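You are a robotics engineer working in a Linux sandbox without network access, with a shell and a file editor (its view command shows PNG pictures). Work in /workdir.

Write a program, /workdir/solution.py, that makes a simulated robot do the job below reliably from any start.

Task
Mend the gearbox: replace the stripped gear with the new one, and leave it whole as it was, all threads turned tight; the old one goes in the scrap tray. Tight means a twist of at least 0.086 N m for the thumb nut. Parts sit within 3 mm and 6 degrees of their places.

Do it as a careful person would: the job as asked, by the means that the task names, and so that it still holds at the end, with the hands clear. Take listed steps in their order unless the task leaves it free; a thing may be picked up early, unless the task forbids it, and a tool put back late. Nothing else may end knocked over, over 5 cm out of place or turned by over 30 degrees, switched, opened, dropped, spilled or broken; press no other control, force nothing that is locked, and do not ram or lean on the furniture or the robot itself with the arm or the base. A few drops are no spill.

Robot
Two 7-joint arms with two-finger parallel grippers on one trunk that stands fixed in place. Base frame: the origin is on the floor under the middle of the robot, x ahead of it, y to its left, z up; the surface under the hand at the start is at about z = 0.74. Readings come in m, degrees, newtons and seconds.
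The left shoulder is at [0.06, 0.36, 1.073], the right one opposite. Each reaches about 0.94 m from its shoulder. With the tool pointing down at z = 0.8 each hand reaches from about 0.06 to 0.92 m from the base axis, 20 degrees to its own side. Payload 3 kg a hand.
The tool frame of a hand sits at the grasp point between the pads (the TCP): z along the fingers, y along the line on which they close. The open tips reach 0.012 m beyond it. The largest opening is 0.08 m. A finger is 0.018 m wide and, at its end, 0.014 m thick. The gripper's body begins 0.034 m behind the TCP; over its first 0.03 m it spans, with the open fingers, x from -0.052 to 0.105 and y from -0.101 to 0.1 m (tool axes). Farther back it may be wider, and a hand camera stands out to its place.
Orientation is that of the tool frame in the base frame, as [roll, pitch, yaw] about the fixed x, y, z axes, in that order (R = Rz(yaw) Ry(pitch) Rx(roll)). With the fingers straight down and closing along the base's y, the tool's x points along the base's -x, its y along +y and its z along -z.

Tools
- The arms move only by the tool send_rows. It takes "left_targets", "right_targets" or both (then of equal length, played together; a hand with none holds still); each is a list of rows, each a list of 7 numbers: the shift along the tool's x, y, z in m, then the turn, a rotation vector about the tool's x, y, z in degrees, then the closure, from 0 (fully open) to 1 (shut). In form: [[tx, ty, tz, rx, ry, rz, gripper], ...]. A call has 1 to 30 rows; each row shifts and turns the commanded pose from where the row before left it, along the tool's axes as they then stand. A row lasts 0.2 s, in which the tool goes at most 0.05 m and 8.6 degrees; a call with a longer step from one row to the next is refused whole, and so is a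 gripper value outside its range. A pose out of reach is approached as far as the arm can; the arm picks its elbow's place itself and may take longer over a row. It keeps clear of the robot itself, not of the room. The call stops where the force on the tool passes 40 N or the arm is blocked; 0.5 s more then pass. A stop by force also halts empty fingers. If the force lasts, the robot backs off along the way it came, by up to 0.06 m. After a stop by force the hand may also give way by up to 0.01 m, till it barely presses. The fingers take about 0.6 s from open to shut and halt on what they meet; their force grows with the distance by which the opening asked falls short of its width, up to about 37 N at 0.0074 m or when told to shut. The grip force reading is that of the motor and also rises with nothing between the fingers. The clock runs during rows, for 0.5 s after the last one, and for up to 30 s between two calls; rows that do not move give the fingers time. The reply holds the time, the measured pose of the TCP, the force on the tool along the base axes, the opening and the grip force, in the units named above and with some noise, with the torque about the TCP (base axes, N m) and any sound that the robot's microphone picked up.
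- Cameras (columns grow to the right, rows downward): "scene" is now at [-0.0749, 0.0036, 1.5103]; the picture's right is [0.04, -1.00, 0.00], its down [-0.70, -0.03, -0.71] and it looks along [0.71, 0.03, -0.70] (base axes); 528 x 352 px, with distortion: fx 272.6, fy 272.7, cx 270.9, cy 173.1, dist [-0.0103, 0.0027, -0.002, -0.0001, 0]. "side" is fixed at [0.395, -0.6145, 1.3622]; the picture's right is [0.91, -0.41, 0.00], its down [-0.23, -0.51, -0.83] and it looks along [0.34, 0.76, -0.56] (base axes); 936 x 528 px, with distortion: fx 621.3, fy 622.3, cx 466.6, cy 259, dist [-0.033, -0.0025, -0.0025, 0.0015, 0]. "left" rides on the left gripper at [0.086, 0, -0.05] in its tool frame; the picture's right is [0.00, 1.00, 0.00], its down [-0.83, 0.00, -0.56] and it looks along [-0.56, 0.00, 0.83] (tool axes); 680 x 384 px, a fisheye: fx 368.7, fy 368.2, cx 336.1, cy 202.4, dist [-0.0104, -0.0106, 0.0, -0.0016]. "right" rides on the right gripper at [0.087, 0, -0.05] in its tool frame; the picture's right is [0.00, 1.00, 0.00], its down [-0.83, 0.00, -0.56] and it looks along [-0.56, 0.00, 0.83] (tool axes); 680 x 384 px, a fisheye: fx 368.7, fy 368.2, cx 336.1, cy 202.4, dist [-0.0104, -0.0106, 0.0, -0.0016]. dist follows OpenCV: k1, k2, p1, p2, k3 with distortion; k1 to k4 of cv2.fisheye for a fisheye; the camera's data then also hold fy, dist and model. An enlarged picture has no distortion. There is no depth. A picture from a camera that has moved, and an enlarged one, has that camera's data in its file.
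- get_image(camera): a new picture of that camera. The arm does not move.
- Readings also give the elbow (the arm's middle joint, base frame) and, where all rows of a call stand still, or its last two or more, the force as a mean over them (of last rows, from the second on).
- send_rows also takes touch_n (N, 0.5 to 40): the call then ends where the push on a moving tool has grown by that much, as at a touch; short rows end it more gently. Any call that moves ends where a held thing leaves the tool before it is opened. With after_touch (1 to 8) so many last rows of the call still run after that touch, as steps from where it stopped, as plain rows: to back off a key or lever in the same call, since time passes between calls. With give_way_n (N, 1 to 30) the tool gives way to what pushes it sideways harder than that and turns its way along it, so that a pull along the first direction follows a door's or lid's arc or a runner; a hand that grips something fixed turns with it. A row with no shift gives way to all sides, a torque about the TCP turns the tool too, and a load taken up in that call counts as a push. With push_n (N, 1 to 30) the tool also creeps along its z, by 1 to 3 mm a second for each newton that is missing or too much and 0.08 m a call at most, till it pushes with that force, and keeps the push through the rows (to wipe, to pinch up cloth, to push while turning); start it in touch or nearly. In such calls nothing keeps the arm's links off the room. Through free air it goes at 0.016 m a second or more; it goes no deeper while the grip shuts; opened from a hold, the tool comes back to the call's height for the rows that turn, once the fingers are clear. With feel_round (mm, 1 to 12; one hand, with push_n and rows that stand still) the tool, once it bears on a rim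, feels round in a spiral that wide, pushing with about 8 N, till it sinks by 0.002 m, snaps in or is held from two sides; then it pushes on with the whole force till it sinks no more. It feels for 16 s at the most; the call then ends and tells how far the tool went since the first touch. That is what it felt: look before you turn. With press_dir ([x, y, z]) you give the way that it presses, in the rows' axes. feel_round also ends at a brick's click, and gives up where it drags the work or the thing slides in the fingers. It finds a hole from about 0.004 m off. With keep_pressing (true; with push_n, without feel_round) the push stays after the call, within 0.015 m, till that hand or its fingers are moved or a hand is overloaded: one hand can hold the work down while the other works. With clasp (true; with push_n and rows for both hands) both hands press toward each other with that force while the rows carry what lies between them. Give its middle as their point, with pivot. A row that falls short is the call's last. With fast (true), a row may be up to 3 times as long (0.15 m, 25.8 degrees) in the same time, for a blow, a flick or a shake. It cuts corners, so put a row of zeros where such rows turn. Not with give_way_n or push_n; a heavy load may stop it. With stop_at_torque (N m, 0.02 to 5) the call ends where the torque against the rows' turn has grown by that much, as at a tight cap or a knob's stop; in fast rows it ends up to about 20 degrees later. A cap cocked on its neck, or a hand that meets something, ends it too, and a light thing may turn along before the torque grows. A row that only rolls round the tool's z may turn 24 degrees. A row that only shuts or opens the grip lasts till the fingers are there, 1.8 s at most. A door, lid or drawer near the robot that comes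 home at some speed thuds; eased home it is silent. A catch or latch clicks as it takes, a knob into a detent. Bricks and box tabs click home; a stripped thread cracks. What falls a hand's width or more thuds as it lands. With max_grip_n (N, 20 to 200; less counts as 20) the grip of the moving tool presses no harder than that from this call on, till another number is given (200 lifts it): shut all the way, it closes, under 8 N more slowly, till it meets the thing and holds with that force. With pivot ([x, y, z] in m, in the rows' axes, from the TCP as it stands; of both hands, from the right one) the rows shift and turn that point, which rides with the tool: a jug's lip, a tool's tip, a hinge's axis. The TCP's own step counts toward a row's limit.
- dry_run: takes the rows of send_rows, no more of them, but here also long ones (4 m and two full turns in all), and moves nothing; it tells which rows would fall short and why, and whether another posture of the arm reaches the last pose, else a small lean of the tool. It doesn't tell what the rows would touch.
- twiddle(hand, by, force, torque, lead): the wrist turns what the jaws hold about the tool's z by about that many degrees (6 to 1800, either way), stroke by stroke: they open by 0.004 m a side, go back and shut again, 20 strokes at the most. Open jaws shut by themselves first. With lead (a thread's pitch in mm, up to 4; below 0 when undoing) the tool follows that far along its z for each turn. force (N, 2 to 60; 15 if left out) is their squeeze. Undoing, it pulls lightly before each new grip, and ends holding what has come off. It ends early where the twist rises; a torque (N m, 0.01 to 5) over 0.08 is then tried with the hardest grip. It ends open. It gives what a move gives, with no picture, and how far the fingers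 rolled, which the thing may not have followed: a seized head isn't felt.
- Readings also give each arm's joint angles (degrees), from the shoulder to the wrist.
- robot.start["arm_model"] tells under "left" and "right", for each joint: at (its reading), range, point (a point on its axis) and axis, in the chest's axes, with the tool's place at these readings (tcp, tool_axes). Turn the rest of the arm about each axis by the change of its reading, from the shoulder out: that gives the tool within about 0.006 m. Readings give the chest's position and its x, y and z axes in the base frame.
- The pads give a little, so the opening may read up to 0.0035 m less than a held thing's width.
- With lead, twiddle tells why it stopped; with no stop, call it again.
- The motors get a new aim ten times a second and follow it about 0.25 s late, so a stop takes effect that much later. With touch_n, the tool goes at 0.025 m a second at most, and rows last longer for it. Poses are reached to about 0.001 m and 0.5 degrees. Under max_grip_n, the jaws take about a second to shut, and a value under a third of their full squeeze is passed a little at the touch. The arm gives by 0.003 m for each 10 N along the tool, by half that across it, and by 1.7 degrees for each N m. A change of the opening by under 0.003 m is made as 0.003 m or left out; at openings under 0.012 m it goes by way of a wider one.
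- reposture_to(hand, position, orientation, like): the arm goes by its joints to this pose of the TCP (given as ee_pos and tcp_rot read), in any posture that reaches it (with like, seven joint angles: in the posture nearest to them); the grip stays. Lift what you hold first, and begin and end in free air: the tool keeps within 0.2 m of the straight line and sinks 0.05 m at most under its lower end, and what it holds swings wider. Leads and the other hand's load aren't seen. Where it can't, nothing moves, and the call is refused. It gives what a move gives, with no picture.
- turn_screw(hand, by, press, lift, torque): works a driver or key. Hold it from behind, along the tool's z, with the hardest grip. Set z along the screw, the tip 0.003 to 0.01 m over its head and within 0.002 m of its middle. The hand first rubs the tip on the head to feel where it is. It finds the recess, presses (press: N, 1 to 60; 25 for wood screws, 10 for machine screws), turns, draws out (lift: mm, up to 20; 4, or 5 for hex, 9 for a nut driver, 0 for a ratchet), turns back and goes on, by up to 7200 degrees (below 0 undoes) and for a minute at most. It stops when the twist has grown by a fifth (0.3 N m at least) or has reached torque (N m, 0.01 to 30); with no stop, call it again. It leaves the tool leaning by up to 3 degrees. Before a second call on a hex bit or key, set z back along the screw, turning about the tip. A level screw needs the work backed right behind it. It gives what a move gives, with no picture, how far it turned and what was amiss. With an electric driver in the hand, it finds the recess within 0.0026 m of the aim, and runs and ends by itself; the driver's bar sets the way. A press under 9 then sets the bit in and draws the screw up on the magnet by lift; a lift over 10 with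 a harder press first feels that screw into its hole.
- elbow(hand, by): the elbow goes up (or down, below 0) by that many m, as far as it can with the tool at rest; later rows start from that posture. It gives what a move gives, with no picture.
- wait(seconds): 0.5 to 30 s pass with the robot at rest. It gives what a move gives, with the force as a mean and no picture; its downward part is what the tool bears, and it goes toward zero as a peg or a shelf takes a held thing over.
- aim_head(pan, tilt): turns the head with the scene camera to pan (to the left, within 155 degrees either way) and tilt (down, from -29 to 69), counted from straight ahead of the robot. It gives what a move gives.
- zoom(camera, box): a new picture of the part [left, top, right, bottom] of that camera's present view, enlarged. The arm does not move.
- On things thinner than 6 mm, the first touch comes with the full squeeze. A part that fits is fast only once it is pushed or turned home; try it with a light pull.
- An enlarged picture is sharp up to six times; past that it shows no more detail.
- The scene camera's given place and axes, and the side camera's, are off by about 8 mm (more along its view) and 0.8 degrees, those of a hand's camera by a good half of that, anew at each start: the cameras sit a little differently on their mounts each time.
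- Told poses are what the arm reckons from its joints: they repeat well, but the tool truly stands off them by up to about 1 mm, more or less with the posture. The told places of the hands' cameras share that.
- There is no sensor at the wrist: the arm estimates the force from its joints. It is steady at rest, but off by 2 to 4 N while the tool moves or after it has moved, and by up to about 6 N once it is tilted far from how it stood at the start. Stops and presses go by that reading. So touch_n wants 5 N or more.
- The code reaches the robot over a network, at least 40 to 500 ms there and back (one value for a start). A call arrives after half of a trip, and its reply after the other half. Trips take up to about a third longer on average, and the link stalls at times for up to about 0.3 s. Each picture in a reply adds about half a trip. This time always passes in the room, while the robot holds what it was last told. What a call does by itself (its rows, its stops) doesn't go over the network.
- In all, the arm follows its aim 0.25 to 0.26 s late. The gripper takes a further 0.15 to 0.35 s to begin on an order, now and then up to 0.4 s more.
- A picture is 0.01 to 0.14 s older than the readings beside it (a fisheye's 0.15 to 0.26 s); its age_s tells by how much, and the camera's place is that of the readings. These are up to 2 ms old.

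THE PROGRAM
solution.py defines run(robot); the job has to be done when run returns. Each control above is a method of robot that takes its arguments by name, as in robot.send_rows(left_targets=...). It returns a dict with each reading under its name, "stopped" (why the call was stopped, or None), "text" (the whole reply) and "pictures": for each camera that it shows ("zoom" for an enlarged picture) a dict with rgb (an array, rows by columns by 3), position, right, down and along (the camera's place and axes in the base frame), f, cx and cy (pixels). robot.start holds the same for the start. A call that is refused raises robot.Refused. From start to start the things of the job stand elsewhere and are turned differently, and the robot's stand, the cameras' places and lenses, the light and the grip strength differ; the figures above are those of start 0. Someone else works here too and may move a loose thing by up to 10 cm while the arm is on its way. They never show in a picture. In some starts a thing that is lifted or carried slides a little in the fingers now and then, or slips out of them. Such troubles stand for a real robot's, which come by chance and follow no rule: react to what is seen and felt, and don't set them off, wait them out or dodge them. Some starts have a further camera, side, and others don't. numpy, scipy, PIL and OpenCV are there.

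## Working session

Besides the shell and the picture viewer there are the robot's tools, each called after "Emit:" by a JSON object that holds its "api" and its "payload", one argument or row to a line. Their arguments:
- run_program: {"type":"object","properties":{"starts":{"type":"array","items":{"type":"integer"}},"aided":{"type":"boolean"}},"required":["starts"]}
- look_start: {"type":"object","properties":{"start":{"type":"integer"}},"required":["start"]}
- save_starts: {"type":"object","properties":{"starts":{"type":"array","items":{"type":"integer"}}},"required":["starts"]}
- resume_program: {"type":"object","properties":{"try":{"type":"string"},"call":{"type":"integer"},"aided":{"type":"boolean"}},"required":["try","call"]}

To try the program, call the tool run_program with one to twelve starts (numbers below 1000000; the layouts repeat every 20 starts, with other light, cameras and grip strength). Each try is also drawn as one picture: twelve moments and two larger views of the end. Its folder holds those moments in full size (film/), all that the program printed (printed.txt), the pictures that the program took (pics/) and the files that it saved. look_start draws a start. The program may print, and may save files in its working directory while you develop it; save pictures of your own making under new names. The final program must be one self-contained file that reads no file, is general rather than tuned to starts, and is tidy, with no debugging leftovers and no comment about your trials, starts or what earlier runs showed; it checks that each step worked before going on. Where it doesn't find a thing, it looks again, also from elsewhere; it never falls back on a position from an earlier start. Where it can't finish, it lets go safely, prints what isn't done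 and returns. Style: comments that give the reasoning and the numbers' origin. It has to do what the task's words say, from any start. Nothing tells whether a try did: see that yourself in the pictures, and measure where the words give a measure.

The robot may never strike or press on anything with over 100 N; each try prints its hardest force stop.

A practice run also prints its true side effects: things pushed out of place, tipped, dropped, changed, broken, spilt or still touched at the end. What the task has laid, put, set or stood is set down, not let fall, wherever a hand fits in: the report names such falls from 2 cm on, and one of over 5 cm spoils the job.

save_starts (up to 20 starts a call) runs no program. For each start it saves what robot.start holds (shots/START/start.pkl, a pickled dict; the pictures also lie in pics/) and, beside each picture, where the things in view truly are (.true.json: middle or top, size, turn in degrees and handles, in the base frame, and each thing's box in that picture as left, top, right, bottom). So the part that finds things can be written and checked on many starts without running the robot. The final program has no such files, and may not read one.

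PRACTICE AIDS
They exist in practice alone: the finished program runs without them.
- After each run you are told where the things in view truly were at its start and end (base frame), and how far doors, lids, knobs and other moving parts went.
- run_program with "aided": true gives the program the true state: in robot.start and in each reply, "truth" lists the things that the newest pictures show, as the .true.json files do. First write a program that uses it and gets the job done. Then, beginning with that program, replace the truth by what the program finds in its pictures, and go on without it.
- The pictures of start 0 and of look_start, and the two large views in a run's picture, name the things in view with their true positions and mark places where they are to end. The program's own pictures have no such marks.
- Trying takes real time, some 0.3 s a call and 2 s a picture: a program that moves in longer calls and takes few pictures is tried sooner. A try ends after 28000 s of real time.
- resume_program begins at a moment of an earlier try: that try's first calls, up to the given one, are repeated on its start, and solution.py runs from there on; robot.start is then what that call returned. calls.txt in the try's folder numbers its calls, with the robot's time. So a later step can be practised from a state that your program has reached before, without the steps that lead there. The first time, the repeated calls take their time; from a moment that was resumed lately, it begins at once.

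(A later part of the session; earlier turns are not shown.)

Emit:
{"api": "run_program", "payload": {
  "starts": [200,201,202,203,204,205,206,207,208,209,210,211]
}}

```text
start 200: the program ran to its end; ended at 980 s after 337 calls; force stops 0; side effects: none; picture: runs/034_start200/film.png
truly, at the start (base frame, m): new gear middle [0.648, 0.153, 0.754], turned 41.0 degrees; gearbox cover middle [0.692, 0.004, 0.829], turned -90.0 degrees; thumb nut middle [0.692, 0.057, 0.852], turned -90.0 degrees; thumb nut middle [0.692, -0.049, 0.852], turned -90.0 degrees; scrap tray top [0.644, -0.179, 0.744], turned 100.0 degrees; scrap tray middle [0.644, -0.179, 0.751], turned -80.0 degrees; inner ring middle [0.68, -0.306, 0.753], turned -90.0 degrees; rear rim half middle [0.68, -0.399, 0.773], turned -90.0 degrees; spot lamp middle [0.592, 0.49, 0.765], turned -90.0 degrees; model jerry can middle [0.659, 0.494, 0.772], turned -90.0 degrees; spot lamp middle [0.592, 0.54, 0.765], turned -90.0 degrees; crawler tyre middle [0.81, -0.351, 0.76], turned -90.0 degrees; model jerry can middle [0.659, 0.562, 0.772], turned -90.0 degrees; cooler lid middle [0.737, 0.515, 0.755], turned -90.0 degrees
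truly, at the end (base frame, m): new gear middle [0.692, 0.013, 0.819], turned 31.0 degrees; gearbox cover middle [0.691, 0.004, 0.829], turned -90.0 degrees; thumb nut middle [0.692, 0.057, 0.852], turned -30.0 degrees; thumb nut middle [0.692, -0.049, 0.852], turned -32.0 degrees; stripped gear middle [0.646, -0.178, 0.758], turned -89.0 degrees; scrap tray top [0.644, -0.179, 0.744], turned 100.0 degrees; spot lamp middle [0.592, 0.59, 0.765], turned -90.0 degrees; spot lamp middle [0.592, 0.54, 0.765], turned -90.0 degrees
Setback: the fingers did not get the spacer free.
The gearbox is mended.

start 201: the program ran to its end; ended at 780 s after 303 calls; force stops 0; side effects: none; picture: runs/034_start201/film.png
truly, at the start (base frame, m): new gear middle [0.526, 0.13, 0.754], turned 110.0 degrees; gearbox cover middle [0.592, -0.096, 0.829], turned -90.0 degrees; thumb nut middle [0.592, -0.043, 0.852], turned -90.0 degrees; thumb nut middle [0.592, -0.149, 0.852], turned -90.0 degrees; scrap tray top [0.627, -0.259, 0.744], turned 92.0 degrees; inner ring middle [0.58, -0.406, 0.753], turned -90.0 degrees; scrap tray middle [0.627, -0.259, 0.751], turned -88.0 degrees; crawler tyre middle [0.71, -0.451, 0.76], turned -90.0 degrees; rear rim half middle [0.58, -0.499, 0.773], turned -90.0 degrees; gearbox leaflet middle [0.871, -0.157, 0.873], turned -96.0 degrees; model jerry can middle [0.559, 0.394, 0.772], turned -90.0 degrees; model fire extinguisher middle [0.719, 0.425, 0.772], turned -90.0 degrees; cooler lid middle [0.637, 0.415, 0.755], turned -90.0 degrees; front rim half middle [0.71, -0.591, 0.75], turned -90.0 degrees; spot lamp middle [0.492, 0.39, 0.765], turned -90.0 degrees
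truly, at the end (base frame, m): new gear middle [0.592, -0.087, 0.819], turned 93.0 degrees; gearbox cover middle [0.592, -0.096, 0.829], turned -90.0 degrees; thumb nut middle [0.592, -0.043, 0.852], turned 7.0 degrees; thumb nut middle [0.592, -0.149, 0.852], turned 18.0 degrees; stripped gear middle [0.628, -0.257, 0.758], turned -90.0 degrees; scrap tray top [0.627, -0.259, 0.744], turned 92.0 degrees; spot lamp middle [0.492, 0.49, 0.765], turned -90.0 degrees; model jerry can middle [0.559, 0.53, 0.772], turned -90.0 degrees; spot lamp middle [0.492, 0.44, 0.765], turned -90.0 degrees; model jerry can middle [0.559, 0.462, 0.772], turned -90.0 degrees; spot lamp middle [0.492, 0.39, 0.765], turned -90.0 degrees
The gearbox is mended.

start 202: the program ran to its end; ended at 884 s after 334 calls; force stops 0; side effects: none; picture: runs/034_start202/film.png
truly, at the start (base frame, m): new gear middle [0.628, 0.126, 0.754], turned 131.0 degrees; gearbox cover middle [0.592, -0.046, 0.829], turned -90.0 degrees; thumb nut middle [0.592, 0.007, 0.852], turned -90.0 degrees; thumb nut middle [0.592, -0.099, 0.852], turned -90.0 degrees; scrap tray top [0.598, -0.222, 0.744], turned 74.0 degrees; scrap tray middle [0.598, -0.222, 0.751], turned -106.0 degrees; inner ring middle [0.58, -0.356, 0.753], turned -90.0 degrees; crawler tyre middle [0.71, -0.401, 0.76], turned -90.0 degrees; rear rim half middle [0.58, -0.449, 0.773], turned -90.0 degrees; model jerry can middle [0.559, 0.444, 0.772], turned -90.0 degrees; spot lamp middle [0.492, 0.44, 0.765], turned -90.0 degrees
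truly, at the end (base frame, m): new gear middle [0.592, -0.037, 0.819], turned 121.0 degrees; gearbox cover middle [0.592, -0.045, 0.829], turned -90.0 degrees; thumb nut middle [0.592, 0.007, 0.852], turned 88.0 degrees; thumb nut middle [0.592, -0.099, 0.852], turned 9.0 degrees; stripped gear middle [0.598, -0.221, 0.758], turned -90.0 degrees; scrap tray top [0.598, -0.222, 0.744], turned 74.0 degrees; spot lamp middle [0.492, 0.54, 0.765], turned -90.0 degrees; spot lamp middle [0.492, 0.49, 0.765], turned -90.0 degrees; model jerry can middle [0.559, 0.58, 0.772], turned -90.0 degrees; spot lamp middle [0.492, 0.44, 0.765], turned -90.0 degrees; model jerry can middle [0.559, 0.512, 0.772], turned -90.0 degrees
Setback: the fingers did not get the thumb nut free.
The gearbox is mended.

start 203: the program ran to its end; ended at 797 s after 294 calls; force stops 0; side effects: none; picture: runs/034_start203/film.png
truly, at the start (base frame, m): new gear middle [0.465, 0.129, 0.754], turned 35.0 degrees; gearbox cover middle [0.592, 0.004, 0.829], turned -90.0 degrees; thumb nut middle [0.592, 0.057, 0.852], turned -90.0 degrees; thumb nut middle [0.592, -0.049, 0.852], turned -90.0 degrees; scrap tray top [0.592, -0.185, 0.744], turned 17.0 degrees; scrap tray middle [0.592, -0.185, 0.751], turned -163.0 degrees; inner ring middle [0.58, -0.306, 0.753], turned -90.0 degrees; crawler tyre middle [0.71, -0.351, 0.76], turned -90.0 degrees; gearbox leaflet middle [0.81, 0.055, 0.873], turned -93.0 degrees; rear rim half middle [0.58, -0.399, 0.773], turned -90.0 degrees; model jerry can middle [0.559, 0.494, 0.772], turned -90.0 degrees
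truly, at the end (base frame, m): new gear middle [0.592, 0.013, 0.819], turned 42.0 degrees; gearbox cover middle [0.592, 0.004, 0.829], turned -90.0 degrees; thumb nut middle [0.592, 0.057, 0.852], turned -28.0 degrees; thumb nut middle [0.592, -0.049, 0.852], turned 161.0 degrees; stripped gear middle [0.591, -0.187, 0.758], turned -90.0 degrees; scrap tray top [0.592, -0.185, 0.744], turned 17.0 degrees; spot lamp middle [0.492, 0.59, 0.765], turned -90.0 degrees; spot lamp middle [0.492, 0.54, 0.765], turned -90.0 degrees; spot lamp middle [0.492, 0.49, 0.765], turned -90.0 degrees; model jerry can middle [0.559, 0.63, 0.772], turned -90.0 degrees; model jerry can middle [0.559, 0.562, 0.772], turned -90.0 degrees; model jerry can middle [0.559, 0.494, 0.772], turned -90.0 degrees
The gearbox is mended.

start 204: the program ran to its end; ended at 888 s after 312 calls; force stops 0; side effects: none; picture: runs/034_start204/film.png
truly, at the start (base frame, m): new gear middle [0.689, 0.103, 0.754], turned -144.0 degrees; gearbox cover middle [0.592, 0.054, 0.829], turned -90.0 degrees; thumb nut middle [0.592, 0.107, 0.852], turned -90.0 degrees; thumb nut middle [0.592, 0.001, 0.852], turned -90.0 degrees; scrap tray top [0.622, -0.146, 0.744], turned -27.0 degrees; inner ring middle [0.58, -0.256, 0.753], turned -90.0 degrees; scrap tray middle [0.622, -0.146, 0.751], turned 153.0 degrees; rear rim half middle [0.58, -0.349, 0.773], turned -90.0 degrees; crawler tyre middle [0.71, -0.301, 0.76], turned -90.0 degrees; model jerry can middle [0.559, 0.544, 0.772], turned -90.0 degrees; gearbox leaflet middle [0.878, 0.013, 0.873], turned -103.0 degrees; spot lamp middle [0.492, 0.54, 0.765], turned -90.0 degrees
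truly, at the end (base frame, m): new gear middle [0.592, 0.063, 0.819], turned -107.0 degrees; gearbox cover middle [0.593, 0.053, 0.829], turned -90.0 degrees; thumb nut middle [0.592, 0.107, 0.852], turned -39.0 degrees; thumb nut middle [0.592, 0.001, 0.852], turned -14.0 degrees; stripped gear middle [0.623, -0.148, 0.758], turned -90.0 degrees; scrap tray top [0.622, -0.146, 0.744], turned -27.0 degrees; spot lamp middle [0.492, 0.64, 0.765], turned -90.0 degrees; spot lamp middle [0.492, 0.59, 0.765], turned -90.0 degrees; spot lamp middle [0.492, 0.54, 0.765], turned -90.0 degrees; model jerry can middle [0.559, 0.68, 0.772], turned -90.0 degrees; model jerry can middle [0.559, 0.612, 0.772], turned -90.0 degrees; model jerry can middle [0.559, 0.544, 0.772], turned -90.0 degrees
The gearbox is mended.

start 205: the program ran to its end; ended at 881 s after 343 calls; force stops 0; side effects: none; picture: runs/034_start205/film.png
truly, at the start (base frame, m): new gear middle [0.666, 0.059, 0.754], turned 112.0 degrees; gearbox cover middle [0.592, 0.054, 0.829], turned -90.0 degrees; thumb nut middle [0.592, 0.107, 0.852], turned -90.0 degrees; thumb nut middle [0.592, 0.001, 0.852], turned -90.0 degrees; scrap tray top [0.621, -0.103, 0.744], turned 19.0 degrees; scrap tray middle [0.621, -0.103, 0.751], turned -161.0 degrees; inner ring middle [0.58, -0.256, 0.753], turned -90.0 degrees; crawler tyre middle [0.71, -0.301, 0.76], turned -90.0 degrees; rear rim half middle [0.58, -0.349, 0.773], turned -90.0 degrees; model jerry can middle [0.559, 0.544, 0.772], turned -90.0 degrees; front rim half middle [0.71, -0.441, 0.75], turned -90.0 degrees; gearbox leaflet middle [0.821, 0.142, 0.873], turned -93.0 degrees; spot lamp middle [0.492, 0.54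, 0.765], turned -90.0 degrees; cooler lid middle [0.637, 0.565, 0.755], turned -90.0 degrees; model fire extinguisher middle [0.719, 0.575, 0.772], turned -90.0 degrees; model jerry can middle [0.559, 0.612, 0.772], turned -90.0 degrees
truly, at the end (base frame, m): new gear middle [0.592, 0.063, 0.819], turned -136.0 degrees; gearbox cover middle [0.592, 0.055, 0.829], turned -91.0 degrees; thumb nut middle [0.592, 0.107, 0.852], turned -5.0 degrees; thumb nut middle [0.592, 0.001, 0.852], turned -18.0 degrees; stripped gear middle [0.622, -0.101, 0.758], turned -90.0 degrees; scrap tray top [0.621, -0.103, 0.744], turned 19.0 degrees; spot lamp middle [0.492, 0.64, 0.765], turned -90.0 degrees; spot lamp middle [0.492, 0.59, 0.765], turned -90.0 degrees; spot lamp middle [0.492, 0.54, 0.765], turned -90.0 degrees; model jerry can middle [0.559, 0.68, 0.772], turned -90.0 degrees; model jerry can middle [0.559, 0.612, 0.772], turned -90.0 degrees; model jerry can middle [0.559, 0.544, 0.772], turned -90.0 degrees
Setback: the output gear has slipped out of the fingers.
The gearbox is mended.

start 206: the program ran to its end; ended at 793 s after 296 calls; force stops 0; side effects: none; picture: runs/034_start206/film.png
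truly, at the start (base frame, m): new gear middle [0.672, 0.094, 0.754], turned 15.0 degrees; gearbox cover middle [0.592, 0.004, 0.829], turned -90.0 degrees; thumb nut middle [0.592, 0.057, 0.852], turned -90.0 degrees; thumb nut middle [0.592, -0.049, 0.852], turned -90.0 degrees; scrap tray top [0.646, -0.195, 0.744], turned 64.0 degrees; model jerry can middle [0.559, 0.494, 0.772], turned -90.0 degrees; inner ring middle [0.58, -0.306, 0.753], turned -90.0 degrees; spot lamp middle [0.492, 0.49, 0.765], turned -90.0 degrees; crawler tyre middle [0.71, -0.351, 0.76], turned -90.0 degrees; cooler lid middle [0.637, 0.515, 0.755], turned -90.0 degrees; rear rim half middle [0.58, -0.399, 0.773], turned -90.0 degrees; scrap tray middle [0.646, -0.195, 0.751], turned -116.0 degrees; model fire extinguisher middle [0.719, 0.525, 0.772], turned -90.0 degrees; model jerry can middle [0.559, 0.562, 0.772], turned -90.0 degrees; spot lamp middle [0.492, 0.54, 0.765], turned -90.0 degrees; spot lamp middle [0.492, 0.59, 0.765], turned -90.0 degrees
truly, at the end (base frame, m): new gear middle [0.592, 0.014, 0.819], turned 24.0 degrees; gearbox cover middle [0.591, 0.005, 0.829], turned -90.0 degrees; thumb nut middle [0.592, 0.057, 0.852], turned 2.0 degrees; thumb nut middle [0.592, -0.049, 0.852], turned -4.0 degrees; stripped gear middle [0.645, -0.194, 0.758], turned -90.0 degrees; scrap tray top [0.646, -0.195, 0.744], turned 64.0 degrees; spot lamp middle [0.492, 0.59, 0.765], turned -90.0 degrees; spot lamp middle [0.492, 0.54, 0.765], turned -90.0 degrees; spot lamp middle [0.492, 0.49, 0.765], turned -90.0 degrees; model jerry can middle [0.559, 0.63, 0.772], turned -90.0 degrees; model jerry can middle [0.559, 0.562, 0.772], turned -90.0 degrees; model jerry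 can middle [0.559, 0.494, 0.772], turned -90.0 degrees
The gearbox is mended.

start 207: the program ran to its end; ended at 877 s after 308 calls; force stops 0; side effects: none; picture: runs/034_start207/film.png
truly, at the start (base frame, m): new gear middle [0.395, 0.009, 0.754], turned -170.0 degrees; gearbox cover middle [0.592, -0.046, 0.829], turned -90.0 degrees; thumb nut middle [0.592, 0.007, 0.852], turned -90.0 degrees; thumb nut middle [0.592, -0.099, 0.852], turned -90.0 degrees; scrap tray top [0.635, -0.208, 0.744], turned -88.0 degrees; inner ring middle [0.58, -0.356, 0.753], turned -90.0 degrees; scrap tray middle [0.635, -0.208, 0.751], turned 92.0 degrees; spot lamp middle [0.492, 0.44, 0.765], turned -90.0 degrees; model jerry can middle [0.559, 0.444, 0.772], turned -90.0 degrees; rear rim half middle [0.58, -0.449, 0.773], turned -90.0 degrees; crawler tyre middle [0.71, -0.401, 0.76], turned -90.0 degrees
truly, at the end (base frame, m): new gear middle [0.592, -0.037, 0.819], turned 173.0 degrees; gearbox cover middle [0.591, -0.046, 0.829], turned -90.0 degrees; thumb nut middle [0.592, 0.007, 0.852], turned -7.0 degrees; thumb nut middle [0.592, -0.099, 0.852], turned 6.0 degrees; stripped gear middle [0.634, -0.207, 0.758], turned -90.0 degrees; scrap tray top [0.635, -0.208, 0.744], turned -88.0 degrees; spot lamp middle [0.492, 0.54, 0.765], turned -90.0 degrees; spot lamp middle [0.492, 0.49, 0.765], turned -90.0 degrees; model jerry can middle [0.559, 0.58, 0.772], turned -90.0 degrees; spot lamp middle [0.492, 0.44, 0.765], turned -90.0 degrees; model jerry can middle [0.559, 0.512, 0.772], turned -90.0 degrees
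The gearbox is mended.

start 208: the program ran to its end; ended at 888 s after 441 calls; force stops 1, the hardest at 40 N; side effects: none; picture: runs/034_start208/film.png
truly, at the start (base frame, m): new gear middle [0.492, -0.124, 0.754], turned -140.0 degrees; gearbox cover middle [0.592, -0.096, 0.829], turned -90.0 degrees; thumb nut middle [0.592, -0.043, 0.852], turned -90.0 degrees; thumb nut middle [0.592, -0.149, 0.852], turned -90.0 degrees; scrap tray top [0.524, -0.27, 0.744], turned 90.0 degrees; scrap tray middle [0.524, -0.27, 0.751], turned -90.0 degrees; inner ring middle [0.58, -0.406, 0.753], turned -90.0 degrees; rear rim half middle [0.58, -0.499, 0.773], turned -90.0 degrees; crawler tyre middle [0.71, -0.451, 0.76], turned -90.0 degrees
truly, at the end (base frame, m): new gear middle [0.592, -0.087, 0.819], turned -93.0 degrees; output gear middle [0.592, -0.116, 0.823], turned -91.0 degrees; brass spacer middle [0.592, -0.117, 0.837], turned -45.0 degrees; gearbox cover middle [0.543, 0.104, 0.757], turned -90.0 degrees; thumb nut middle [0.442, -0.06, 0.746], turned 45.0 degrees; thumb nut middle [0.451, 0.003, 0.746], turned 44.0 degrees; stripped gear middle [0.523, -0.266, 0.758], turned -90.0 degrees; scrap tray top [0.524, -0.27, 0.744], turned 90.0 degrees; spot lamp middle [0.492, 0.49, 0.765], turned -90.0 degrees; model jerry can middle [0.559, 0.53, 0.772], turned -90.0 degrees; spot lamp middle [0.492, 0.44, 0.765], turned -90.0 degrees; model jerry can middle [0.559, 0.462, 0.772], turned -90.0 degrees; spot lamp middle [0.492, 0.39, 0.765], turned -90.0 degrees
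Setback: the fingers did not get the spacer free.
Stopped: gave up on the spacer. Not done: put on the spacer, put on the cover, put on the thumb nut, put on the thumb nut, scrap the stripped gear.

start 209: the program ran to its end; ended at 810 s after 312 calls; force stops 0; side effects: none; picture: runs/034_start209/film.png
truly, at the start (base frame, m): new gear middle [0.587, 0.106, 0.754], turned 62.0 degrees; gearbox cover middle [0.742, 0.104, 0.829], turned -90.0 degrees; thumb nut middle [0.742, 0.157, 0.852], turned -90.0 degrees; thumb nut middle [0.742, 0.051, 0.852], turned -90.0 degrees; scrap tray top [0.688, -0.076, 0.744], turned 99.0 degrees; scrap tray middle [0.688, -0.076, 0.751], turned -81.0 degrees; inner ring middle [0.73, -0.206, 0.753], turned -90.0 degrees; rear rim half middle [0.73, -0.299, 0.773], turned -90.0 degrees; spot lamp middle [0.642, 0.59, 0.765], turned -90.0 degrees; model jerry can middle [0.709, 0.594, 0.772], turned -90.0 degrees
truly, at the end (base frame, m): new gear middle [0.742, 0.113, 0.819], turned 58.0 degrees; gearbox cover middle [0.741, 0.104, 0.829], turned -90.0 degrees; thumb nut middle [0.742, 0.157, 0.852], turned -41.0 degrees; thumb nut middle [0.742, 0.051, 0.852], turned -44.0 degrees; stripped gear middle [0.686, -0.077, 0.758], turned -90.0 degrees; scrap tray top [0.688, -0.076, 0.744], turned 99.0 degrees
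The gearbox is mended.

start 210: the program ran to its end; ended at 829 s after 296 calls; force stops 0; side effects: none; picture: runs/034_start210/film.png
truly, at the start (base frame, m): new gear middle [0.49, 0.147, 0.754], turned -74.0 degrees; gearbox cover middle [0.692, 0.054, 0.829], turned -90.0 degrees; thumb nut middle [0.692, 0.107, 0.852], turned -90.0 degrees; thumb nut middle [0.692, 0.001, 0.852], turned -90.0 degrees; scrap tray top [0.581, -0.057, 0.744], turned 114.0 degrees; inner ring middle [0.68, -0.256, 0.753], turned -90.0 degrees; scrap tray middle [0.581, -0.057, 0.751], turned -66.0 degrees; rear rim half middle [0.68, -0.349, 0.773], turned -90.0 degrees; crawler tyre middle [0.81, -0.301, 0.76], turned -90.0 degrees; spot lamp middle [0.592, 0.54, 0.765], turned -90.0 degrees; model jerry can middle [0.659, 0.544, 0.772], turned -90.0 degrees; gearbox leaflet middle [0.934, 0.031, 0.873], turned -105.0 degrees; front rim half middle [0.81, -0.441, 0.75], turned -90.0 degrees; spot lamp middle [0.592, 0.59, 0.765], turned -90.0 degrees
truly, at the end (base frame, m): new gear middle [0.692, 0.064, 0.819], turned -78.0 degrees; gearbox cover middle [0.692, 0.055, 0.829], turned -89.0 degrees; thumb nut middle [0.692, 0.107, 0.852], turned -33.0 degrees; thumb nut middle [0.692, 0.001, 0.852], turned -42.0 degrees; stripped gear middle [0.58, -0.06, 0.758], turned -90.0 degrees; scrap tray top [0.581, -0.057, 0.744], turned 114.0 degrees; spot lamp middle [0.592, 0.64, 0.765], turned -90.0 degrees; spot lamp middle [0.592, 0.59, 0.765], turned -90.0 degrees; spot lamp middle [0.592, 0.54, 0.765], turned -90.0 degrees
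The gearbox is mended.

start 211: the program ran to its end; ended at 789 s after 294 calls; force stops 0; side effects: none; picture: runs/034_start211/film.png
truly, at the start (base frame, m): new gear middle [0.67, -0.038, 0.754], turned -20.0 degrees; gearbox cover middle [0.692, 0.104, 0.829], turned -90.0 degrees; thumb nut middle [0.692, 0.157, 0.852], turned -90.0 degrees; thumb nut middle [0.692, 0.051, 0.852], turned -90.0 degrees; scrap tray top [0.653, 0.292, 0.744], turned -46.0 degrees; scrap tray middle [0.653, 0.292, 0.751], turned 134.0 degrees; inner ring middle [0.68, -0.206, 0.753], turned -90.0 degrees
truly, at the end (base frame, m): new gear middle [0.692, 0.113, 0.819], turned -31.0 degrees; gearbox cover middle [0.692, 0.104, 0.829], turned -90.0 degrees; thumb nut middle [0.692, 0.157, 0.852], turned -37.0 degrees; thumb nut middle [0.692, 0.051, 0.852], turned -39.0 degrees; stripped gear middle [0.653, 0.29, 0.758], turned -90.0 degrees; scrap tray top [0.653, 0.292, 0.744], turned -46.0 degrees; spot lamp middle [0.592, 0.64, 0.765], turned -90.0 degrees; spot lamp middle [0.592, 0.69, 0.765], turned -90.0 degrees; spot lamp middle [0.592, 0.59, 0.765], turned -90.0 degrees
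The gearbox is mended.
```

```bash
cd /workdir && ls && ls runs/034_start208 && cat runs/034_start208/printed.txt && wc -l runs/034_start208/calls.txt src/*.py
```

```text
__pycache__
dev
m.png
m2.png
m_scene.png
m_sheet.png
mk.sh
pics
runs
shots
solution.py
src
src_v1
src_v2
src_v3
start0
summ.py
calls.txt
film
film.png
pics
printed.txt
solution.py
Setback: the fingers did not get the spacer free.
Stopped: gave up on the spacer. Not done: put on the spacer, put on the cover, put on the thumb nut, put on the thumb nut, scrap the stripped gear.
   441 runs/034_start208/calls.txt
   258 src/a_head.py
    61 src/a_head_old.py
   236 src/aided1.py
   289 src/b_vision.py
   279 src/c_arm.py
   131 src/c_arm_old.py
   700 src/d_job.py
    36 src/plan.py
  2431 total
```

```bash
cd /workdir && cat src/d_job.py
```

```text
# The job


class Job:
    def __init__(self, robot):
        readings = dict(robot.start)
        self.arms = [Arm(robot, readings, name) for name in ("right", "left")]
        self.arm = None                 # the one at work; the other waits aside
        self.grip = None                # how it holds its part
        self.table = TABLE_Z
        self.head_error = np.zeros(3)
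        self.box = self.leaflet = None  # poses of the gearbox and of the leaflet's foot behind it
        self.tray = None
        self.survey = None              # the table as it was at first
        self.misses = 0                 # close looks that showed nothing
        self.scrapped = False           # the stripped gear was last set down in the tray
        self.nuts = [Part("thumb nut", NUT), Part("thumb nut", NUT)]
        self.cover = Part("cover", COVER)
        self.spacer = Part("spacer", SPACER)
        self.output = Part("output gear", OUTPUT)
        self.old = Part("stripped gear", OLD)
        self.new = Part("new gear", NEW)
        self.parts = [*self.nuts, self.cover, self.spacer, self.output, self.old, self.new]

    def others(self, part):
        """The other parts, as far as their places are known."""
        return [other for other in self.parts if other.pose and other is not part]

    # Getting about

    @property
    def ceiling(self):
        """The height at which to cross; a cover that is held askew may hang far down."""
        askew = self.arm.held is self.cover and not self.grip.plain
        return self.table + TRAVEL + 0.09 * askew

    def rise(self):
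        if self.arm.aim[2] < self.ceiling - 0.003:
            self.arm.move(raised(self.arm.aim, self.ceiling))

    def travel(self, xy, z, yaw, lean=0.0):
        """Go up, across over everything, and down."""
        self.rise()
        heights = [z] if z >= self.ceiling else [self.ceiling, z]
        self.arm.move(*(raised(xy, height) for height in heights), yaw=yaw, lean=lean)

    def retire(self):
        """Take the arm at work aside, out of the other's way and of the head camera's view."""
        if self.arm:
            self.rise()
            self.arm.rest()
            self.arm = None

    def switch(self, arm):
        if arm is not self.arm:
            self.retire()
            self.arm = arm

    def use(self, place, goal=None):
        """Choose the arm for a place: one that also reaches the goal, by preference the one at work."""
        def cost(arm):
            beyond = 0 if goal is None else arm.shortfall(goal)
            return (100 * arm.shortfall(place) + (beyond > 0) + beyond
                    + 0.1 * (arm is not self.arm) + 0.01 * arm.stretch(place))
        self.switch(min(self.arms, key=cost))

    def work_yaw(self):
        """The yaw in the wrist's mid-range at which the fingers close across the gearbox."""
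        return nearest(self.box.heading, self.arm.middle_yaw(self.box.middle), 180)

    def on_box(self, along, across, height):
        return raised(self.box.middle + self.box.axes @ [along, across, 0], self.table + height)

    def slab(self, along, length, width, low, high):
        half = (high - low) / 2
        return Block(self.on_box(along, 0, low + half), self.box.axes, (length, width, half))

    def from_box(self, place):
        """The distance from the line between the studs."""
        along, across = ((place - self.box.middle) @ self.box.axes).T[:2]
        return np.hypot(np.maximum(np.abs(along) - STUD_SPAN, 0), across).T

    def from_leaflet(self, place):
        return (self.leaflet.middle - place)[..., :2] @ self.leaflet.axes[:2, 0]

    # Looking

    def head_views(self):
        """The table ahead, then to either side."""
        self.retire()
        for pan in (0, 25, -25):
            self.arms[0].call("aim_head", pan=pan, tilt=48)
            # The middle half of the picture spans the metre of table that the arms reach.
            reply = self.arms[0].call("zoom", camera="scene", box=[128, 85, 400, 267])
            yield View(reply["pictures"]["zoom"], self.head_error)

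    def look(self, target, half, height=LOOK):
        """Two views of the target from opposite sides, so that the camera's errors cancel."""
        arm, place = self.arm, target.copy()
        if self.leaflet:    # the turning hand needs 0.11 all round, of which the leaflet's lean gives 0.08
            place -= max(0, 0.035 - self.from_leaflet(place)) * self.leaflet.axes[:, 0]
        stretch = arm.stretch(place)
        xy = arm.shoulder + (place[:2] - arm.shoulder) * np.clip(stretch, NEAR, REACH) / stretch
        twist = (0, 40, -40)[self.misses % 3]   # after a miss, so that glare and shadows fall elsewhere
        first, second = sorted(arm.middle_yaw(xy) + twist + np.array([-90, 90]),
                               key=lambda yaw: abs(yaw - arm.aim_angles()[0]))
        self.travel(xy, target[2] + height, first)
        arm.must([STILL])   # a picture may be 0.26 s old
        views = [arm.view(target, half)]
        arm.must(arm.roll(second) + [STILL])
        return views + [arm.view(target, half)]

    def overview(self, place):
        """Maps of the table round a place, from high above it."""
        self.use(place)
        return [Survey(view, self.table + 0.008) for view in self.look(raised(place, self.table), 0.2, 0.28)]

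    def fit_both(self, views, kind, xy, floor, taken):
        """Fit a standing part in each view by itself, and make one pose of the two."""
        a, b = (fit_standing(view, kind, xy, floor, taken) for view in views)
        score = min(a.score, b.score)
        if score < kind.doubt[0] or a.upright != b.upright:
            return Pose(None)
        middle = (a.middle + b.middle) / 2
        if self.arm.camera_error is None:
            # At a known height the views differ by twice the camera's error across the line of
            # sight, and the part's size tells the error along it.
            sight = np.mean([(view.eye - middle) @ view.hand_axes for view in views], 0)
            self.arm.camera_error = ((b.middle - middle) @ views[0].hand_axes
                                     + (2 / (a.scale + b.scale) - 1) * sight)
        else:
            crossed, miss = crossing(views, [a.middle, b.middle])
            if miss > 0.003:
                return Pose(None)
            if abs(crossed[2] - middle[2]) > 0.003:     # more than the crossing's own error
                middle = crossed
        return Pose(middle, turned((a.heading + nearest(b.heading, a.heading, 180)) / 2, a.tilt), score)

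    def fit_single(self, view, kind, xy, taken):
        """Fit a part that the gearbox hides from the other side: on the table or the base plate."""
        pose = fit_tumbled([view], kind, xy, [self.table], taken)
        if pose.score < kind.doubt[1] - 0.03:
            return Pose(None)
        sight = view.eye - pose.middle
        higher = pose.middle + PLATE[-1] * sight / sight[2]
        if self.slab(*PLATE).gap(raised(higher, self.table + PLATE[-1] / 2)) < 0:
            pose.middle = higher
        return pose

    def recognise(self, views, part, xy, floor):
        """The part's pose near xy and about that floor, or None."""
        kind, (least, sure) = part.kind, part.kind.doubt
        # No part is inside another, save in the hollow cover, and no nut is over the other.
        taken = [block for other in self.others(part) for block in other.blocks()
                 if kind is not COVER and (other is not self.cover or other.on_axis)]
        taken += [Block(other.pose.middle, np.eye(3), (0, 0, 0.03), kind.radius)
                  for other in self.others(part) if other.kind is kind]
        poses = [self.fit_both(views, kind, xy, floor, taken)]
        low = floor < self.table + 0.04
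        if poses[0].score < sure and self.box:
            # It may lie any way up: on the table, in the tray, or anywhere on the gearbox.
            floors = self.table + (np.array([0, 0.005]) if low else np.arange(0.062, STUD_TOP + 0.003, 0.004))
            poses.append(fit_tumbled(views, kind, xy, floors, taken))
            if low and max(pose.score for pose in poses) < least and kind is not COVER:
                poses += [self.fit_single(view, kind, xy, taken) for view in views]
        poses = [pose for pose in poses     # none sticks in the table by more than the fit's error
                 if pose.score > least and pose.middle[2] - kind.depth(pose.axes) > self.table - 0.005]
        if not poses:
            return None
        pose = max(poses, key=lambda pose: pose.score)
        if kind is SPACER and pose.tilt > 90:   # it is the same at both ends
            pose = pose.flipped()
        if kind is COVER and abs(pose.tilt - 90) < 15 and pose.axes[:, 2] @ part.pose.axes[:, 2] < -0.5:
            pose = pose.flipped()   # seen edge on, its top is taken to face as it did when it was left
        if kind is COVER and pose.axes[:, 0] @ part.pose.axes[:, 0] < 0:    # so is the cover, but
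            pose.axes = pose.axes * [-1, -1, 1]                             # it goes back as it was
        return pose

    def inspect(self, part, xy, floor, again=True):
        """Look closely for the part near xy, at about that height. Return whether it is there."""
        views = self.look(raised(xy, floor + part.kind.height), SPAN + part.kind.radius + 0.005)
        pose = self.recognise(views, part, xy, floor)
        if not pose:
            self.misses += 1
            return False
        part.pose, part.fallen = pose, False
        # Pictures tell the height only to 3 mm, but no part lies under the table or its seat.
        sunk = self.table + (part.kind.seat if part.seat and part.on_axis else 0) - part.foot
        if 0 < sunk < 0.006:
            pose.middle[2] += sunk
        if again and (distance(pose.middle, xy) > 0.015 or abs(part.foot - floor) > 0.015):
            return self.inspect(part, pose.middle, part.foot, again=False)
        return True

    def places_for(self, part):
        """Places at which to look for a part, at the height of its floor; the likeliest first."""
        last = (part.pose or self.box).middle
        # Things that were there from the start, and the other nut, only look like it.
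        known = [xy for xy, _ in self.survey.candidates(part.kind) if part.pose]
        known += [other.pose.middle for other in self.others(part) if other.kind is part.kind]

        def by_distance(places):
            return sorted(places, key=lambda place: distance(place, last))

        def possible(xy):
            # Once a part has been seen, it can only turn up where the table was bare or hidden.
            room = (not part.pose or self.from_box(xy) < 0.2
                    or self.survey.bare[distance(self.survey.places, xy) < 0.006].any())
            return (room and min(arm.shortfall(xy) for arm in self.arms) < 0.05 and self.from_box(xy) > 0.02
                    and self.from_leaflet(xy) > 0 and all(distance(xy, other) > 0.02 for other in known))

        def likely(surveys):
            found = [(distance(xy, last) - 0.3 * clear, raised(xy, self.table)) for survey in surveys
                     for xy, clear in survey.candidates(part.kind) if possible(xy)]
            return [place for _, place in sorted(found, key=lambda item: item[0])[:4]]

        on_top = by_distance(self.on_box(along, 0, 0.085) for along in (-0.03, 0.03))
        if part.pose:
            if not part.fallen:
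                yield raised(last, part.foot)
            elif self.from_box(last) > 0.04:
                yield raised(last, self.table)
            if self.from_box(last) < 0.07:
                yield from on_top
            if part is self.old and self.scrapped:  # the tray may have been moved with it
                self.find_tray()
                yield raised(self.tray, self.table)
            yield from likely(self.overview(last))
        else:
            yield from likely([self.survey])
        yield from likely(self.overview(self.box.middle + [0.09, 0, 0]))    # hidden from the head
        for view in self.head_views():
            yield from likely([Survey(view, self.table + 0.008)])
        yield from on_top
        yield from by_distance(self.on_box(along, across, 0) for along in (-0.09, 0, 0.09)
                               for across in (-0.05, 0.05))

    def locate(self, part, goal=None):
        """Find the part's pose, with the arm that is to carry it to the goal."""
        for _ in range(2):
            tried = []
            for place in self.places_for(part):
                if all(math.dist(place, other) > 0.02 for other in tried):
                    tried.append(place)
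                    self.use(place, goal)
                    if self.inspect(part, place, place[2]):
                        if self.arm.shortfall(part.pose.middle):
                            self.use(part.pose.middle, goal)
                        return
        raise Stuck(f"the {part.name} is nowhere to be seen")

    def find_gearbox(self):
        """Find the nuts, and on them measure the errors of all three cameras."""
        for view in self.head_views():
            seen = Survey(view, self.table + NUT.seat + 0.009).nuts_on_cover()
            if seen and self.inspect_nuts(seen):
                break
        else:
            raise Stuck("no gearbox is to be seen")
        a, b = (nut.pose.middle for nut in self.nuts)
        self.box = Pose((a + b) / 2, turned(bearing(b - a)))
        self.head_error[:2] = (self.box.middle - np.mean(seen, 0))[:2]
        view.eye += self.head_error
        self.survey = Survey(view, self.table + 0.008)
        self.tray = self.survey.tray()
        self.leaflet = self.survey.leaflet(raised(self.box.middle, self.table))
        # The fingertips have to work 2.5 mm over the cover, so its height is felt.
        self.travel(self.box.middle, self.ceiling, self.work_yaw())
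        higher = self.feel_top(self.cover, self.box.middle, 0.02)
        self.table += higher
        for arm in self.arms:
            if arm.camera_error is not None:
                arm.camera_error[0] -= higher * 0.087 / (LOOK + 0.05)   # the parallax of that height
        for part in self.parts:
            self.mark_seat(part, (part.pose or self.box).middle)

    def inspect_nuts(self, seen):
        """The farther arm looks at one nut, then the nearer arm at both."""
        far, near = sorted(self.arms, key=lambda arm: -arm.stretch(np.mean(seen, 0)))
        pairs = sorted(zip(self.nuts, seen), key=lambda pair: far.stretch(pair[1]))
        for arm, (nut, xy) in ((far, pairs[0]), (near, pairs[0]), (near, pairs[1])):
            self.switch(arm)
            if not self.inspect(nut, xy, self.table + NUT.seat) and arm is near:
                return False
        return abs(distance(*(nut.pose.middle for nut in self.nuts)) - 2 * STUD_SPAN) < 0.004

    def mark_seat(self, part, xy):
        part.seat = Pose(raised(xy, self.table + part.kind.seat + part.kind.height / 2), self.box.axes)
< truncated lines 291-404 >
...)
        part.grips.append((part.pose.middle, grip))
        if arm.feel(start, 12):
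            raise Setback(f"the hand does not get to the {part.name}")
        arm.feel(grip.place)
        least, most = grip.width - 0.002, grip.width
        if not part.pose.upright:   # the fingers may catch it anywhere, even from corner to corner
            least, most = 0.6 * grip.width, np.ptp(part.kind.hull @ part.pose.axes.T @ arm.axes[:, 1])
        if (math.dist(arm.pos, grip.place) > 0.005 or not arm.take(part, least, most + 0.003)
                or not arm.lift(grip.way_out, 15)):
            arm.open(grip.width + grip.play)
            arm.move(start)
            raise Setback(f"the fingers did not get the {part.name} free")
        part.grips.clear()
        if grip.slanted:
            arm.move(start)

    def drag(self, part):
        """With a fingertip, pull a part into the open, or the cover from its side onto its rim."""
        arm, kind, pose, blocks = self.arm, part.kind, part.pose, self.blocks(part)
        shifts = np.linspace(0, 0.08, 9)[:, None, None]
        edges = pose.middle + kind.hull @ pose.axes.T
        on_side = kind is COVER and abs(pose.axes[2, 1]) > 0.7

        def hindrance(way):
            end = pose.middle + 0.08 * way
            return (np.maximum(-gaps(edges + shifts[1:] * way, blocks), 0).sum() + arm.shortfall(end)
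                    - 0.1 * min(self.from_box(end), 0.16) + 0.004 * on_side * (way @ pose.axes[:, 2])
                    + 0.02 * sum(way @ other > 0.8 for other in part.tried(part.drags)))

        way = min((raised(unit(angle), 0) for angle in range(0, 360, 15)), key=hindrance)
        part.drags.append((pose.middle, way))
        top = raised(pose.middle + 0.15 * kind.radius * way, edges[:, 2].max())

        def place(yaw, lean):   # of the TCP, when the fingertips' lowest edge is on the part
            return top - tool_axes(yaw, lean) @ [-0.009 * np.sign(lean), 0, TIP]

        def drawback(angles):
            hand = place(*angles) + hand_outline(0) @ tool_axes(*angles).T
            return (arm.strain(place(*angles), *angles) + 0.00001 * abs(angles[1])
                    - min(gaps(hand + shifts * way, blocks).min(), 0.015))

        angles = min(product(arm.middle_yaw(top) + np.arange(-135, 136, 15), LEANS), key=drawback)
        over = place(*angles) + 0.008 * UP
        arm.set_gap(0)
        self.travel(over + 0.08 * way, self.ceiling, *angles)
        arm.feel(over + 0.08 * way, 12)     # in by the way out, which is known to be free
        arm.feel(over, 12)
        arm.feel(raised(arm.aim, self.table + hand_depth(angles[1])))
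        arm.send(arm.path([arm.aim + 0.08 * way], 0.005), push_n=6, press_dir=(-arm.aim_axes[2]).tolist())
        part.pose, part.fallen = Pose(top + 0.045 * way, pose.axes), True

    def set_down(self, xy, floor, yaw):
        """Stand the held part down by touch, as upright as the hand can turn it."""
        arm, grip, part = self.arm, self.grip, self.arm.held
        lean = 0 if grip.plain else grip.release()[0]
        held = grip.held(yaw, lean)
        xy, z = xy[:2] - held.middle[:2], floor + max(grip.height(lean), hand_depth(lean))
        self.travel(xy, z + 0.035, yaw, lean)
        touched = arm.feel(raised(xy, floor + hand_depth(lean) - 0.005), expected=z)
        # A part slides in the fingers by less than 0.011, so a touch above that is something else.
        if not touched or (grip.plain and arm.pos[2] > z + 0.011):
            self.survey.bare[distance(self.survey.places, xy) < part.kind.radius + 0.01] = False
            raise Setback(f"the {part.name} does not get down to the table there")
        part.pose = Pose(raised(arm.pos + held.middle, floor + part.kind.depth(held.axes)), held.axes)
        part.fallen = not (held.upright and grip.pose.upright)
        arm.open(arm.opening + 0.016)
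        self.rise()

    def free_spot(self, part, room, front):
        """A place on the bare table, so far in front of the gearbox, if possible for both arms."""
        places = self.survey.places
        clear = ndimage.distance_transform_edt(self.survey.bare) * Survey.CELL
        for other in self.others(part):
            clear = np.minimum(clear, distance(places, other.pose.middle) - other.kind.radius)
        if self.tray is not None:
            clear = np.minimum(clear, distance(places, self.tray) - 0.07)
        # The gripper's body, 0.1 to either side, must stay off the housing.
        stretch = self.arm.stretch(places)
        usable = ((self.from_box(places) > 0.15) & (places[..., 0] < self.box.middle[0] - front)
                  & (places[..., 0] > 0.33) & (stretch > NEAR + 0.03) & (stretch < REACH - 0.015))
        farther = np.max([arm.stretch(places) for arm in self.arms], 0)
        cost = (distance(places, self.box.middle) + 20 * np.maximum(room - clear, 0)
                + 3 * np.maximum(farther - REACH + 0.015, 0))
        return places[usable][cost[usable].argmin()]

    def park(self):
        """Leave the held part on the table."""
        arm, grip, part = self.arm, self.grip, self.arm.held
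        if grip.plain:
            self.set_down(self.free_spot(part, part.kind.radius + 0.04, 0.05), self.table, self.work_yaw())
        else:   # a leaning hand needs more room, and the wrist bends farthest to the side
            xy = self.free_spot(part, 0.13, 0.16)
            self.set_down(xy, self.table, bearing(xy[:2] - arm.shoulder) + 90 * arm.side)

    def feel_top(self, part, xy, margin):
        """Press on a part in its place. Return how much higher it is than it should be."""
        arm, top = self.arm, self.table + part.kind.seat + part.kind.height + TIP
        arm.move(raised(xy, top + margin))
        arm.set_gap(0.0095)     # astride the shafts and studs, yet on the narrowest hub
        arm.must([STILL] * 4)   # the fingers are slow over the last millimetres
        arm.feel(raised(xy, top - margin), expected=top)
        height = arm.pos[2] - top
        if arm.opening > 0.0115:    # they have slid round the part and would carry it off
            arm.open(0.025)
        self.rise()
        return height

    # Nuts

    def stroke(self, sense, force):
        """Let go of the nut, roll back, grip, and turn it down (1) or up (-1) along its thread."""
        arm, rows = self.arm, STROKE // 24
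        start = arm.middle_yaw(arm.aim) + sense * STROKE / 2
        arm.set_gap(0.028)
        arm.must([STILL, *arm.roll(start), [*STILL, 1]]
                 + [[0, 0, sense * PITCH * 24 / 360, 0, 0, sense * 24]] * rows, max_grip_n=force)
        if abs(arm.opening - NUT.width) > 0.003:
            raise Setback("the fingers missed the thumb nut")

    def unscrew(self, nut):
        """Turn the nut until it follows a light pull, and hold it."""
        arm, xy, z = self.arm, nut.pose.middle, self.table + NUT.seat + NUT.grip
        arm.set_gap(0.032)
        self.travel(xy, z + 0.025, self.grip.yaw)
        if arm.feel(raised(xy, z)):
            raise Setback("the fingers do not get round the thumb nut")
        needed = math.ceil(THREAD / PITCH * 360 / STROKE)
        for count in range(1, needed + 8):
            # A light grip centres itself best, but the first stroke has to break the nut loose.
            self.stroke(-1, 20 if 1 < count < needed else GRIP_N)
            if count >= needed:
                if arm.lift(UP, 9):
                    arm.held = nut
                    return
                arm.open(0.028)
                arm.move(raised(arm.aim, z + THREAD))
        raise Setback("the thumb nut does not come off")

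    def screw(self):
        """Run the nut, which rests on the start of its thread, down and make it tight."""
        arm, xy, z = self.arm, self.arm.pos, self.table + NUT.seat + NUT.grip
        arm.must([[0, 0, 0, 0, 0, 20]] * 6, push_n=5)   # pressed on, so that the thread catches
        arm.open(0.028)
        arm.move(raised(xy, z + THREAD))
        for _ in range(int(THREAD / PITCH * 360 / STROKE) - 1):
            self.stroke(1, 20)
        arm.open(0.028)
        arm.must(arm.roll(arm.middle_yaw(xy)))
        # The last turn is left to twiddle, which measures the twist. It is tight once the torque
        # is reached again with hardly any further turn.
        for _ in range(8):
            arm.move(raised(xy, z))
            reply = arm.call("twiddle", hand=arm.name, by=360, force=15, lead=PITCH * 1000, torque=TIGHT_NM)
            arm.resync()
            arm.set_gap(arm.opening)
            if "torque asked" in (reply["stopped"] or "") and abs(reply["fingers rolled"]) < 30:
                return
        raise Setback("the thumb nut does not get tight")

    # The steps. Each returns whether it is done, and otherwise is called again.

    def find_spare(self, part):
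        """Once its place is known, the new gear is not taken for the output gear, which is as grey."""
        self.locate(part, self.box.middle)
        return True

    def find_shafts(self, spacer):
        """The spacer marks the output shaft, 0.021 from the middle; the idler's is 0.009 beyond it."""
        self.use(self.box.middle)
        if not self.inspect(spacer, self.box.middle, self.table + SPACER.seat, again=False):
            raise Setback("the spacer is not to be seen in the gearbox")
        side = np.sign((spacer.pose.middle - self.box.middle) @ self.box.axes[:, 0])
        for part, along in ((spacer, 0.021), (self.output, 0.021), (self.old, -0.009), (self.new, -0.009)):
            self.mark_seat(part, self.on_box(side * along, 0, 0))
        return True

    def take_off(self, part):
        untouched = part.pose is part.seat
        self.locate(part)
        if untouched and part.on_axis and part is not self.cover:
            part.seat = Pose(raised(part.pose.middle, part.seat.middle[2]), self.box.axes)
        # A part that has fallen clear may wait where it is, but the cover could hide another.
        if part.foot > self.table + 0.02 or self.from_box(part.pose.middle) < 0.1 or part is self.cover:
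            self.pick(part)
            self.park()
        return not part.fallen

    def scrap(self, part):
        if self.tray is None:
            self.tray = next((tray for view in self.head_views()
                              if (tray := Survey(view, self.table + 0.015).tray()) is not None), None)
        if self.tray is None:
            raise Setback("the scrap tray is nowhere to be seen")
        self.locate(part, self.tray)
        # If it fell into the tray, it is set down there afresh, unless the fingers cannot get it.
        if distance(part.pose.middle, self.tray) < 0.07 and (self.scrapped or len(part.grips) > 2):
            self.find_tray()
            if distance(part.pose.middle, self.tray) < 0.04 and part.foot < self.table + 0.012:
                return True
        self.scrapped = False
        self.pick(part)
        for _ in range(3):
            if self.arm.shortfall(self.tray) or not self.grip.plain:
                break
            self.travel(self.tray, self.ceiling, self.work_yaw())
            self.find_tray()
            if distance(self.tray, self.arm.pos) < 0.015:
                self.set_down(self.tray, self.table + 0.004, self.work_yaw())
                self.scrapped = True
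                return False    # the next call sees whether it is in
        self.park()
        return False

    def put_on(self, part):
        kind, seat = part.kind, part.seat.middle
        self.locate(part, seat)
        self.pick(part)
        arm = self.arm
        if not self.grip.plain or arm.shortfall(seat) > 0.01:
            self.park()     # to be taken afresh, or by the other arm
            return False
        home = self.table + kind.seat + kind.grip + THREAD * (kind is NUT)
        entry = self.table + kind.entry + kind.grip
        self.travel(seat, entry + 0.012, self.work_yaw())
        arm.feel(raised(seat, home - 0.004), expected=home)
        if arm.pos[2] > home + 0.002:
            arm.send([STILL] * 3, push_n=8, feel_round=4)
        if arm.pos[2] > home + 0.002 and kind.toothed:  # rock the teeth into mesh
            arm.send([[0, 0, 0, 0, 0, turn] for turn in [3] * 4 + [-3] * 4], push_n=8)
        if arm.pos[2] > entry - 0.0015:
            raise Setback(f"the {part.name} does not go on")
        part.pose = Pose(raised(arm.pos, seat[2]), self.box.axes)
        if kind is NUT:
            self.screw()
        else:
            arm.open(kind.width + 0.012)
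        # The task allows 3 mm; the touch is good to about 1.
        return abs(self.feel_top(part, part.pose.middle, 0.012)) < 0.002

    def free_hand(self):
        """After a setback: park what is held, or let go and rise."""
        if self.arm and self.arm.held:
            self.rise()
            self.park()
        elif self.arm and self.arm.aim[2] < self.ceiling - 0.003:
            self.arm.open(self.arm.opening + 0.008)
            self.rise()

    def persist(self, step, part):
        """Return whether the step got done."""
        for _ in range(ROUNDS):
            try:
                self.free_hand()
                if step(part):
                    return True
            except Setback as why:
                print(f"Setback: {why}.")
                self.arms[0].call("wait", seconds=2)    # for whatever has fallen to come to rest
        return False

    def mend(self):
        steps = [(self.find_spare, "find", self.new)]
        steps += [(self.take_off, "take off", part) for part in (*self.nuts, self.cover)]
        steps += [(self.find_shafts, "find", self.spacer)]
        steps += [(self.take_off, "take off", part) for part in (self.spacer, self.output)]
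        steps += [(self.scrap, "take out", self.old)]
        steps += [(self.put_on, "put on", part)
                  for part in (self.new, self.output, self.spacer, self.cover, *self.nuts)]
        steps += [(self.scrap, "scrap", self.old)]
        try:
            for arm in self.arms:
                arm.rest()
            self.find_gearbox()
            while steps:
                step, _, part = steps[0]
                if not self.persist(step, part):
                    # A part that has fallen off and cannot be got at may be free by its next turn.
                    again = any(later is part for *_, later in steps[1:])
                    if not (again and part.pose and part.foot < self.table + 0.04):
                        raise Stuck(f"gave up on the {part.name}")
                steps.pop(0)
            print("The gearbox is mended.")
        except (Setback, Stuck) as why:
            undone = ", ".join(f"{verb} the {part.name}" for _, verb, part in steps)
            print(f"Stopped: {why}. Not done: {undone}.")
        for _ in range(3):
            try:
                self.free_hand()
                self.retire()
                return
            except Setback as why:
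                print(f"Setback: {why}.")


def run(robot):
    Job(robot).mend()
```

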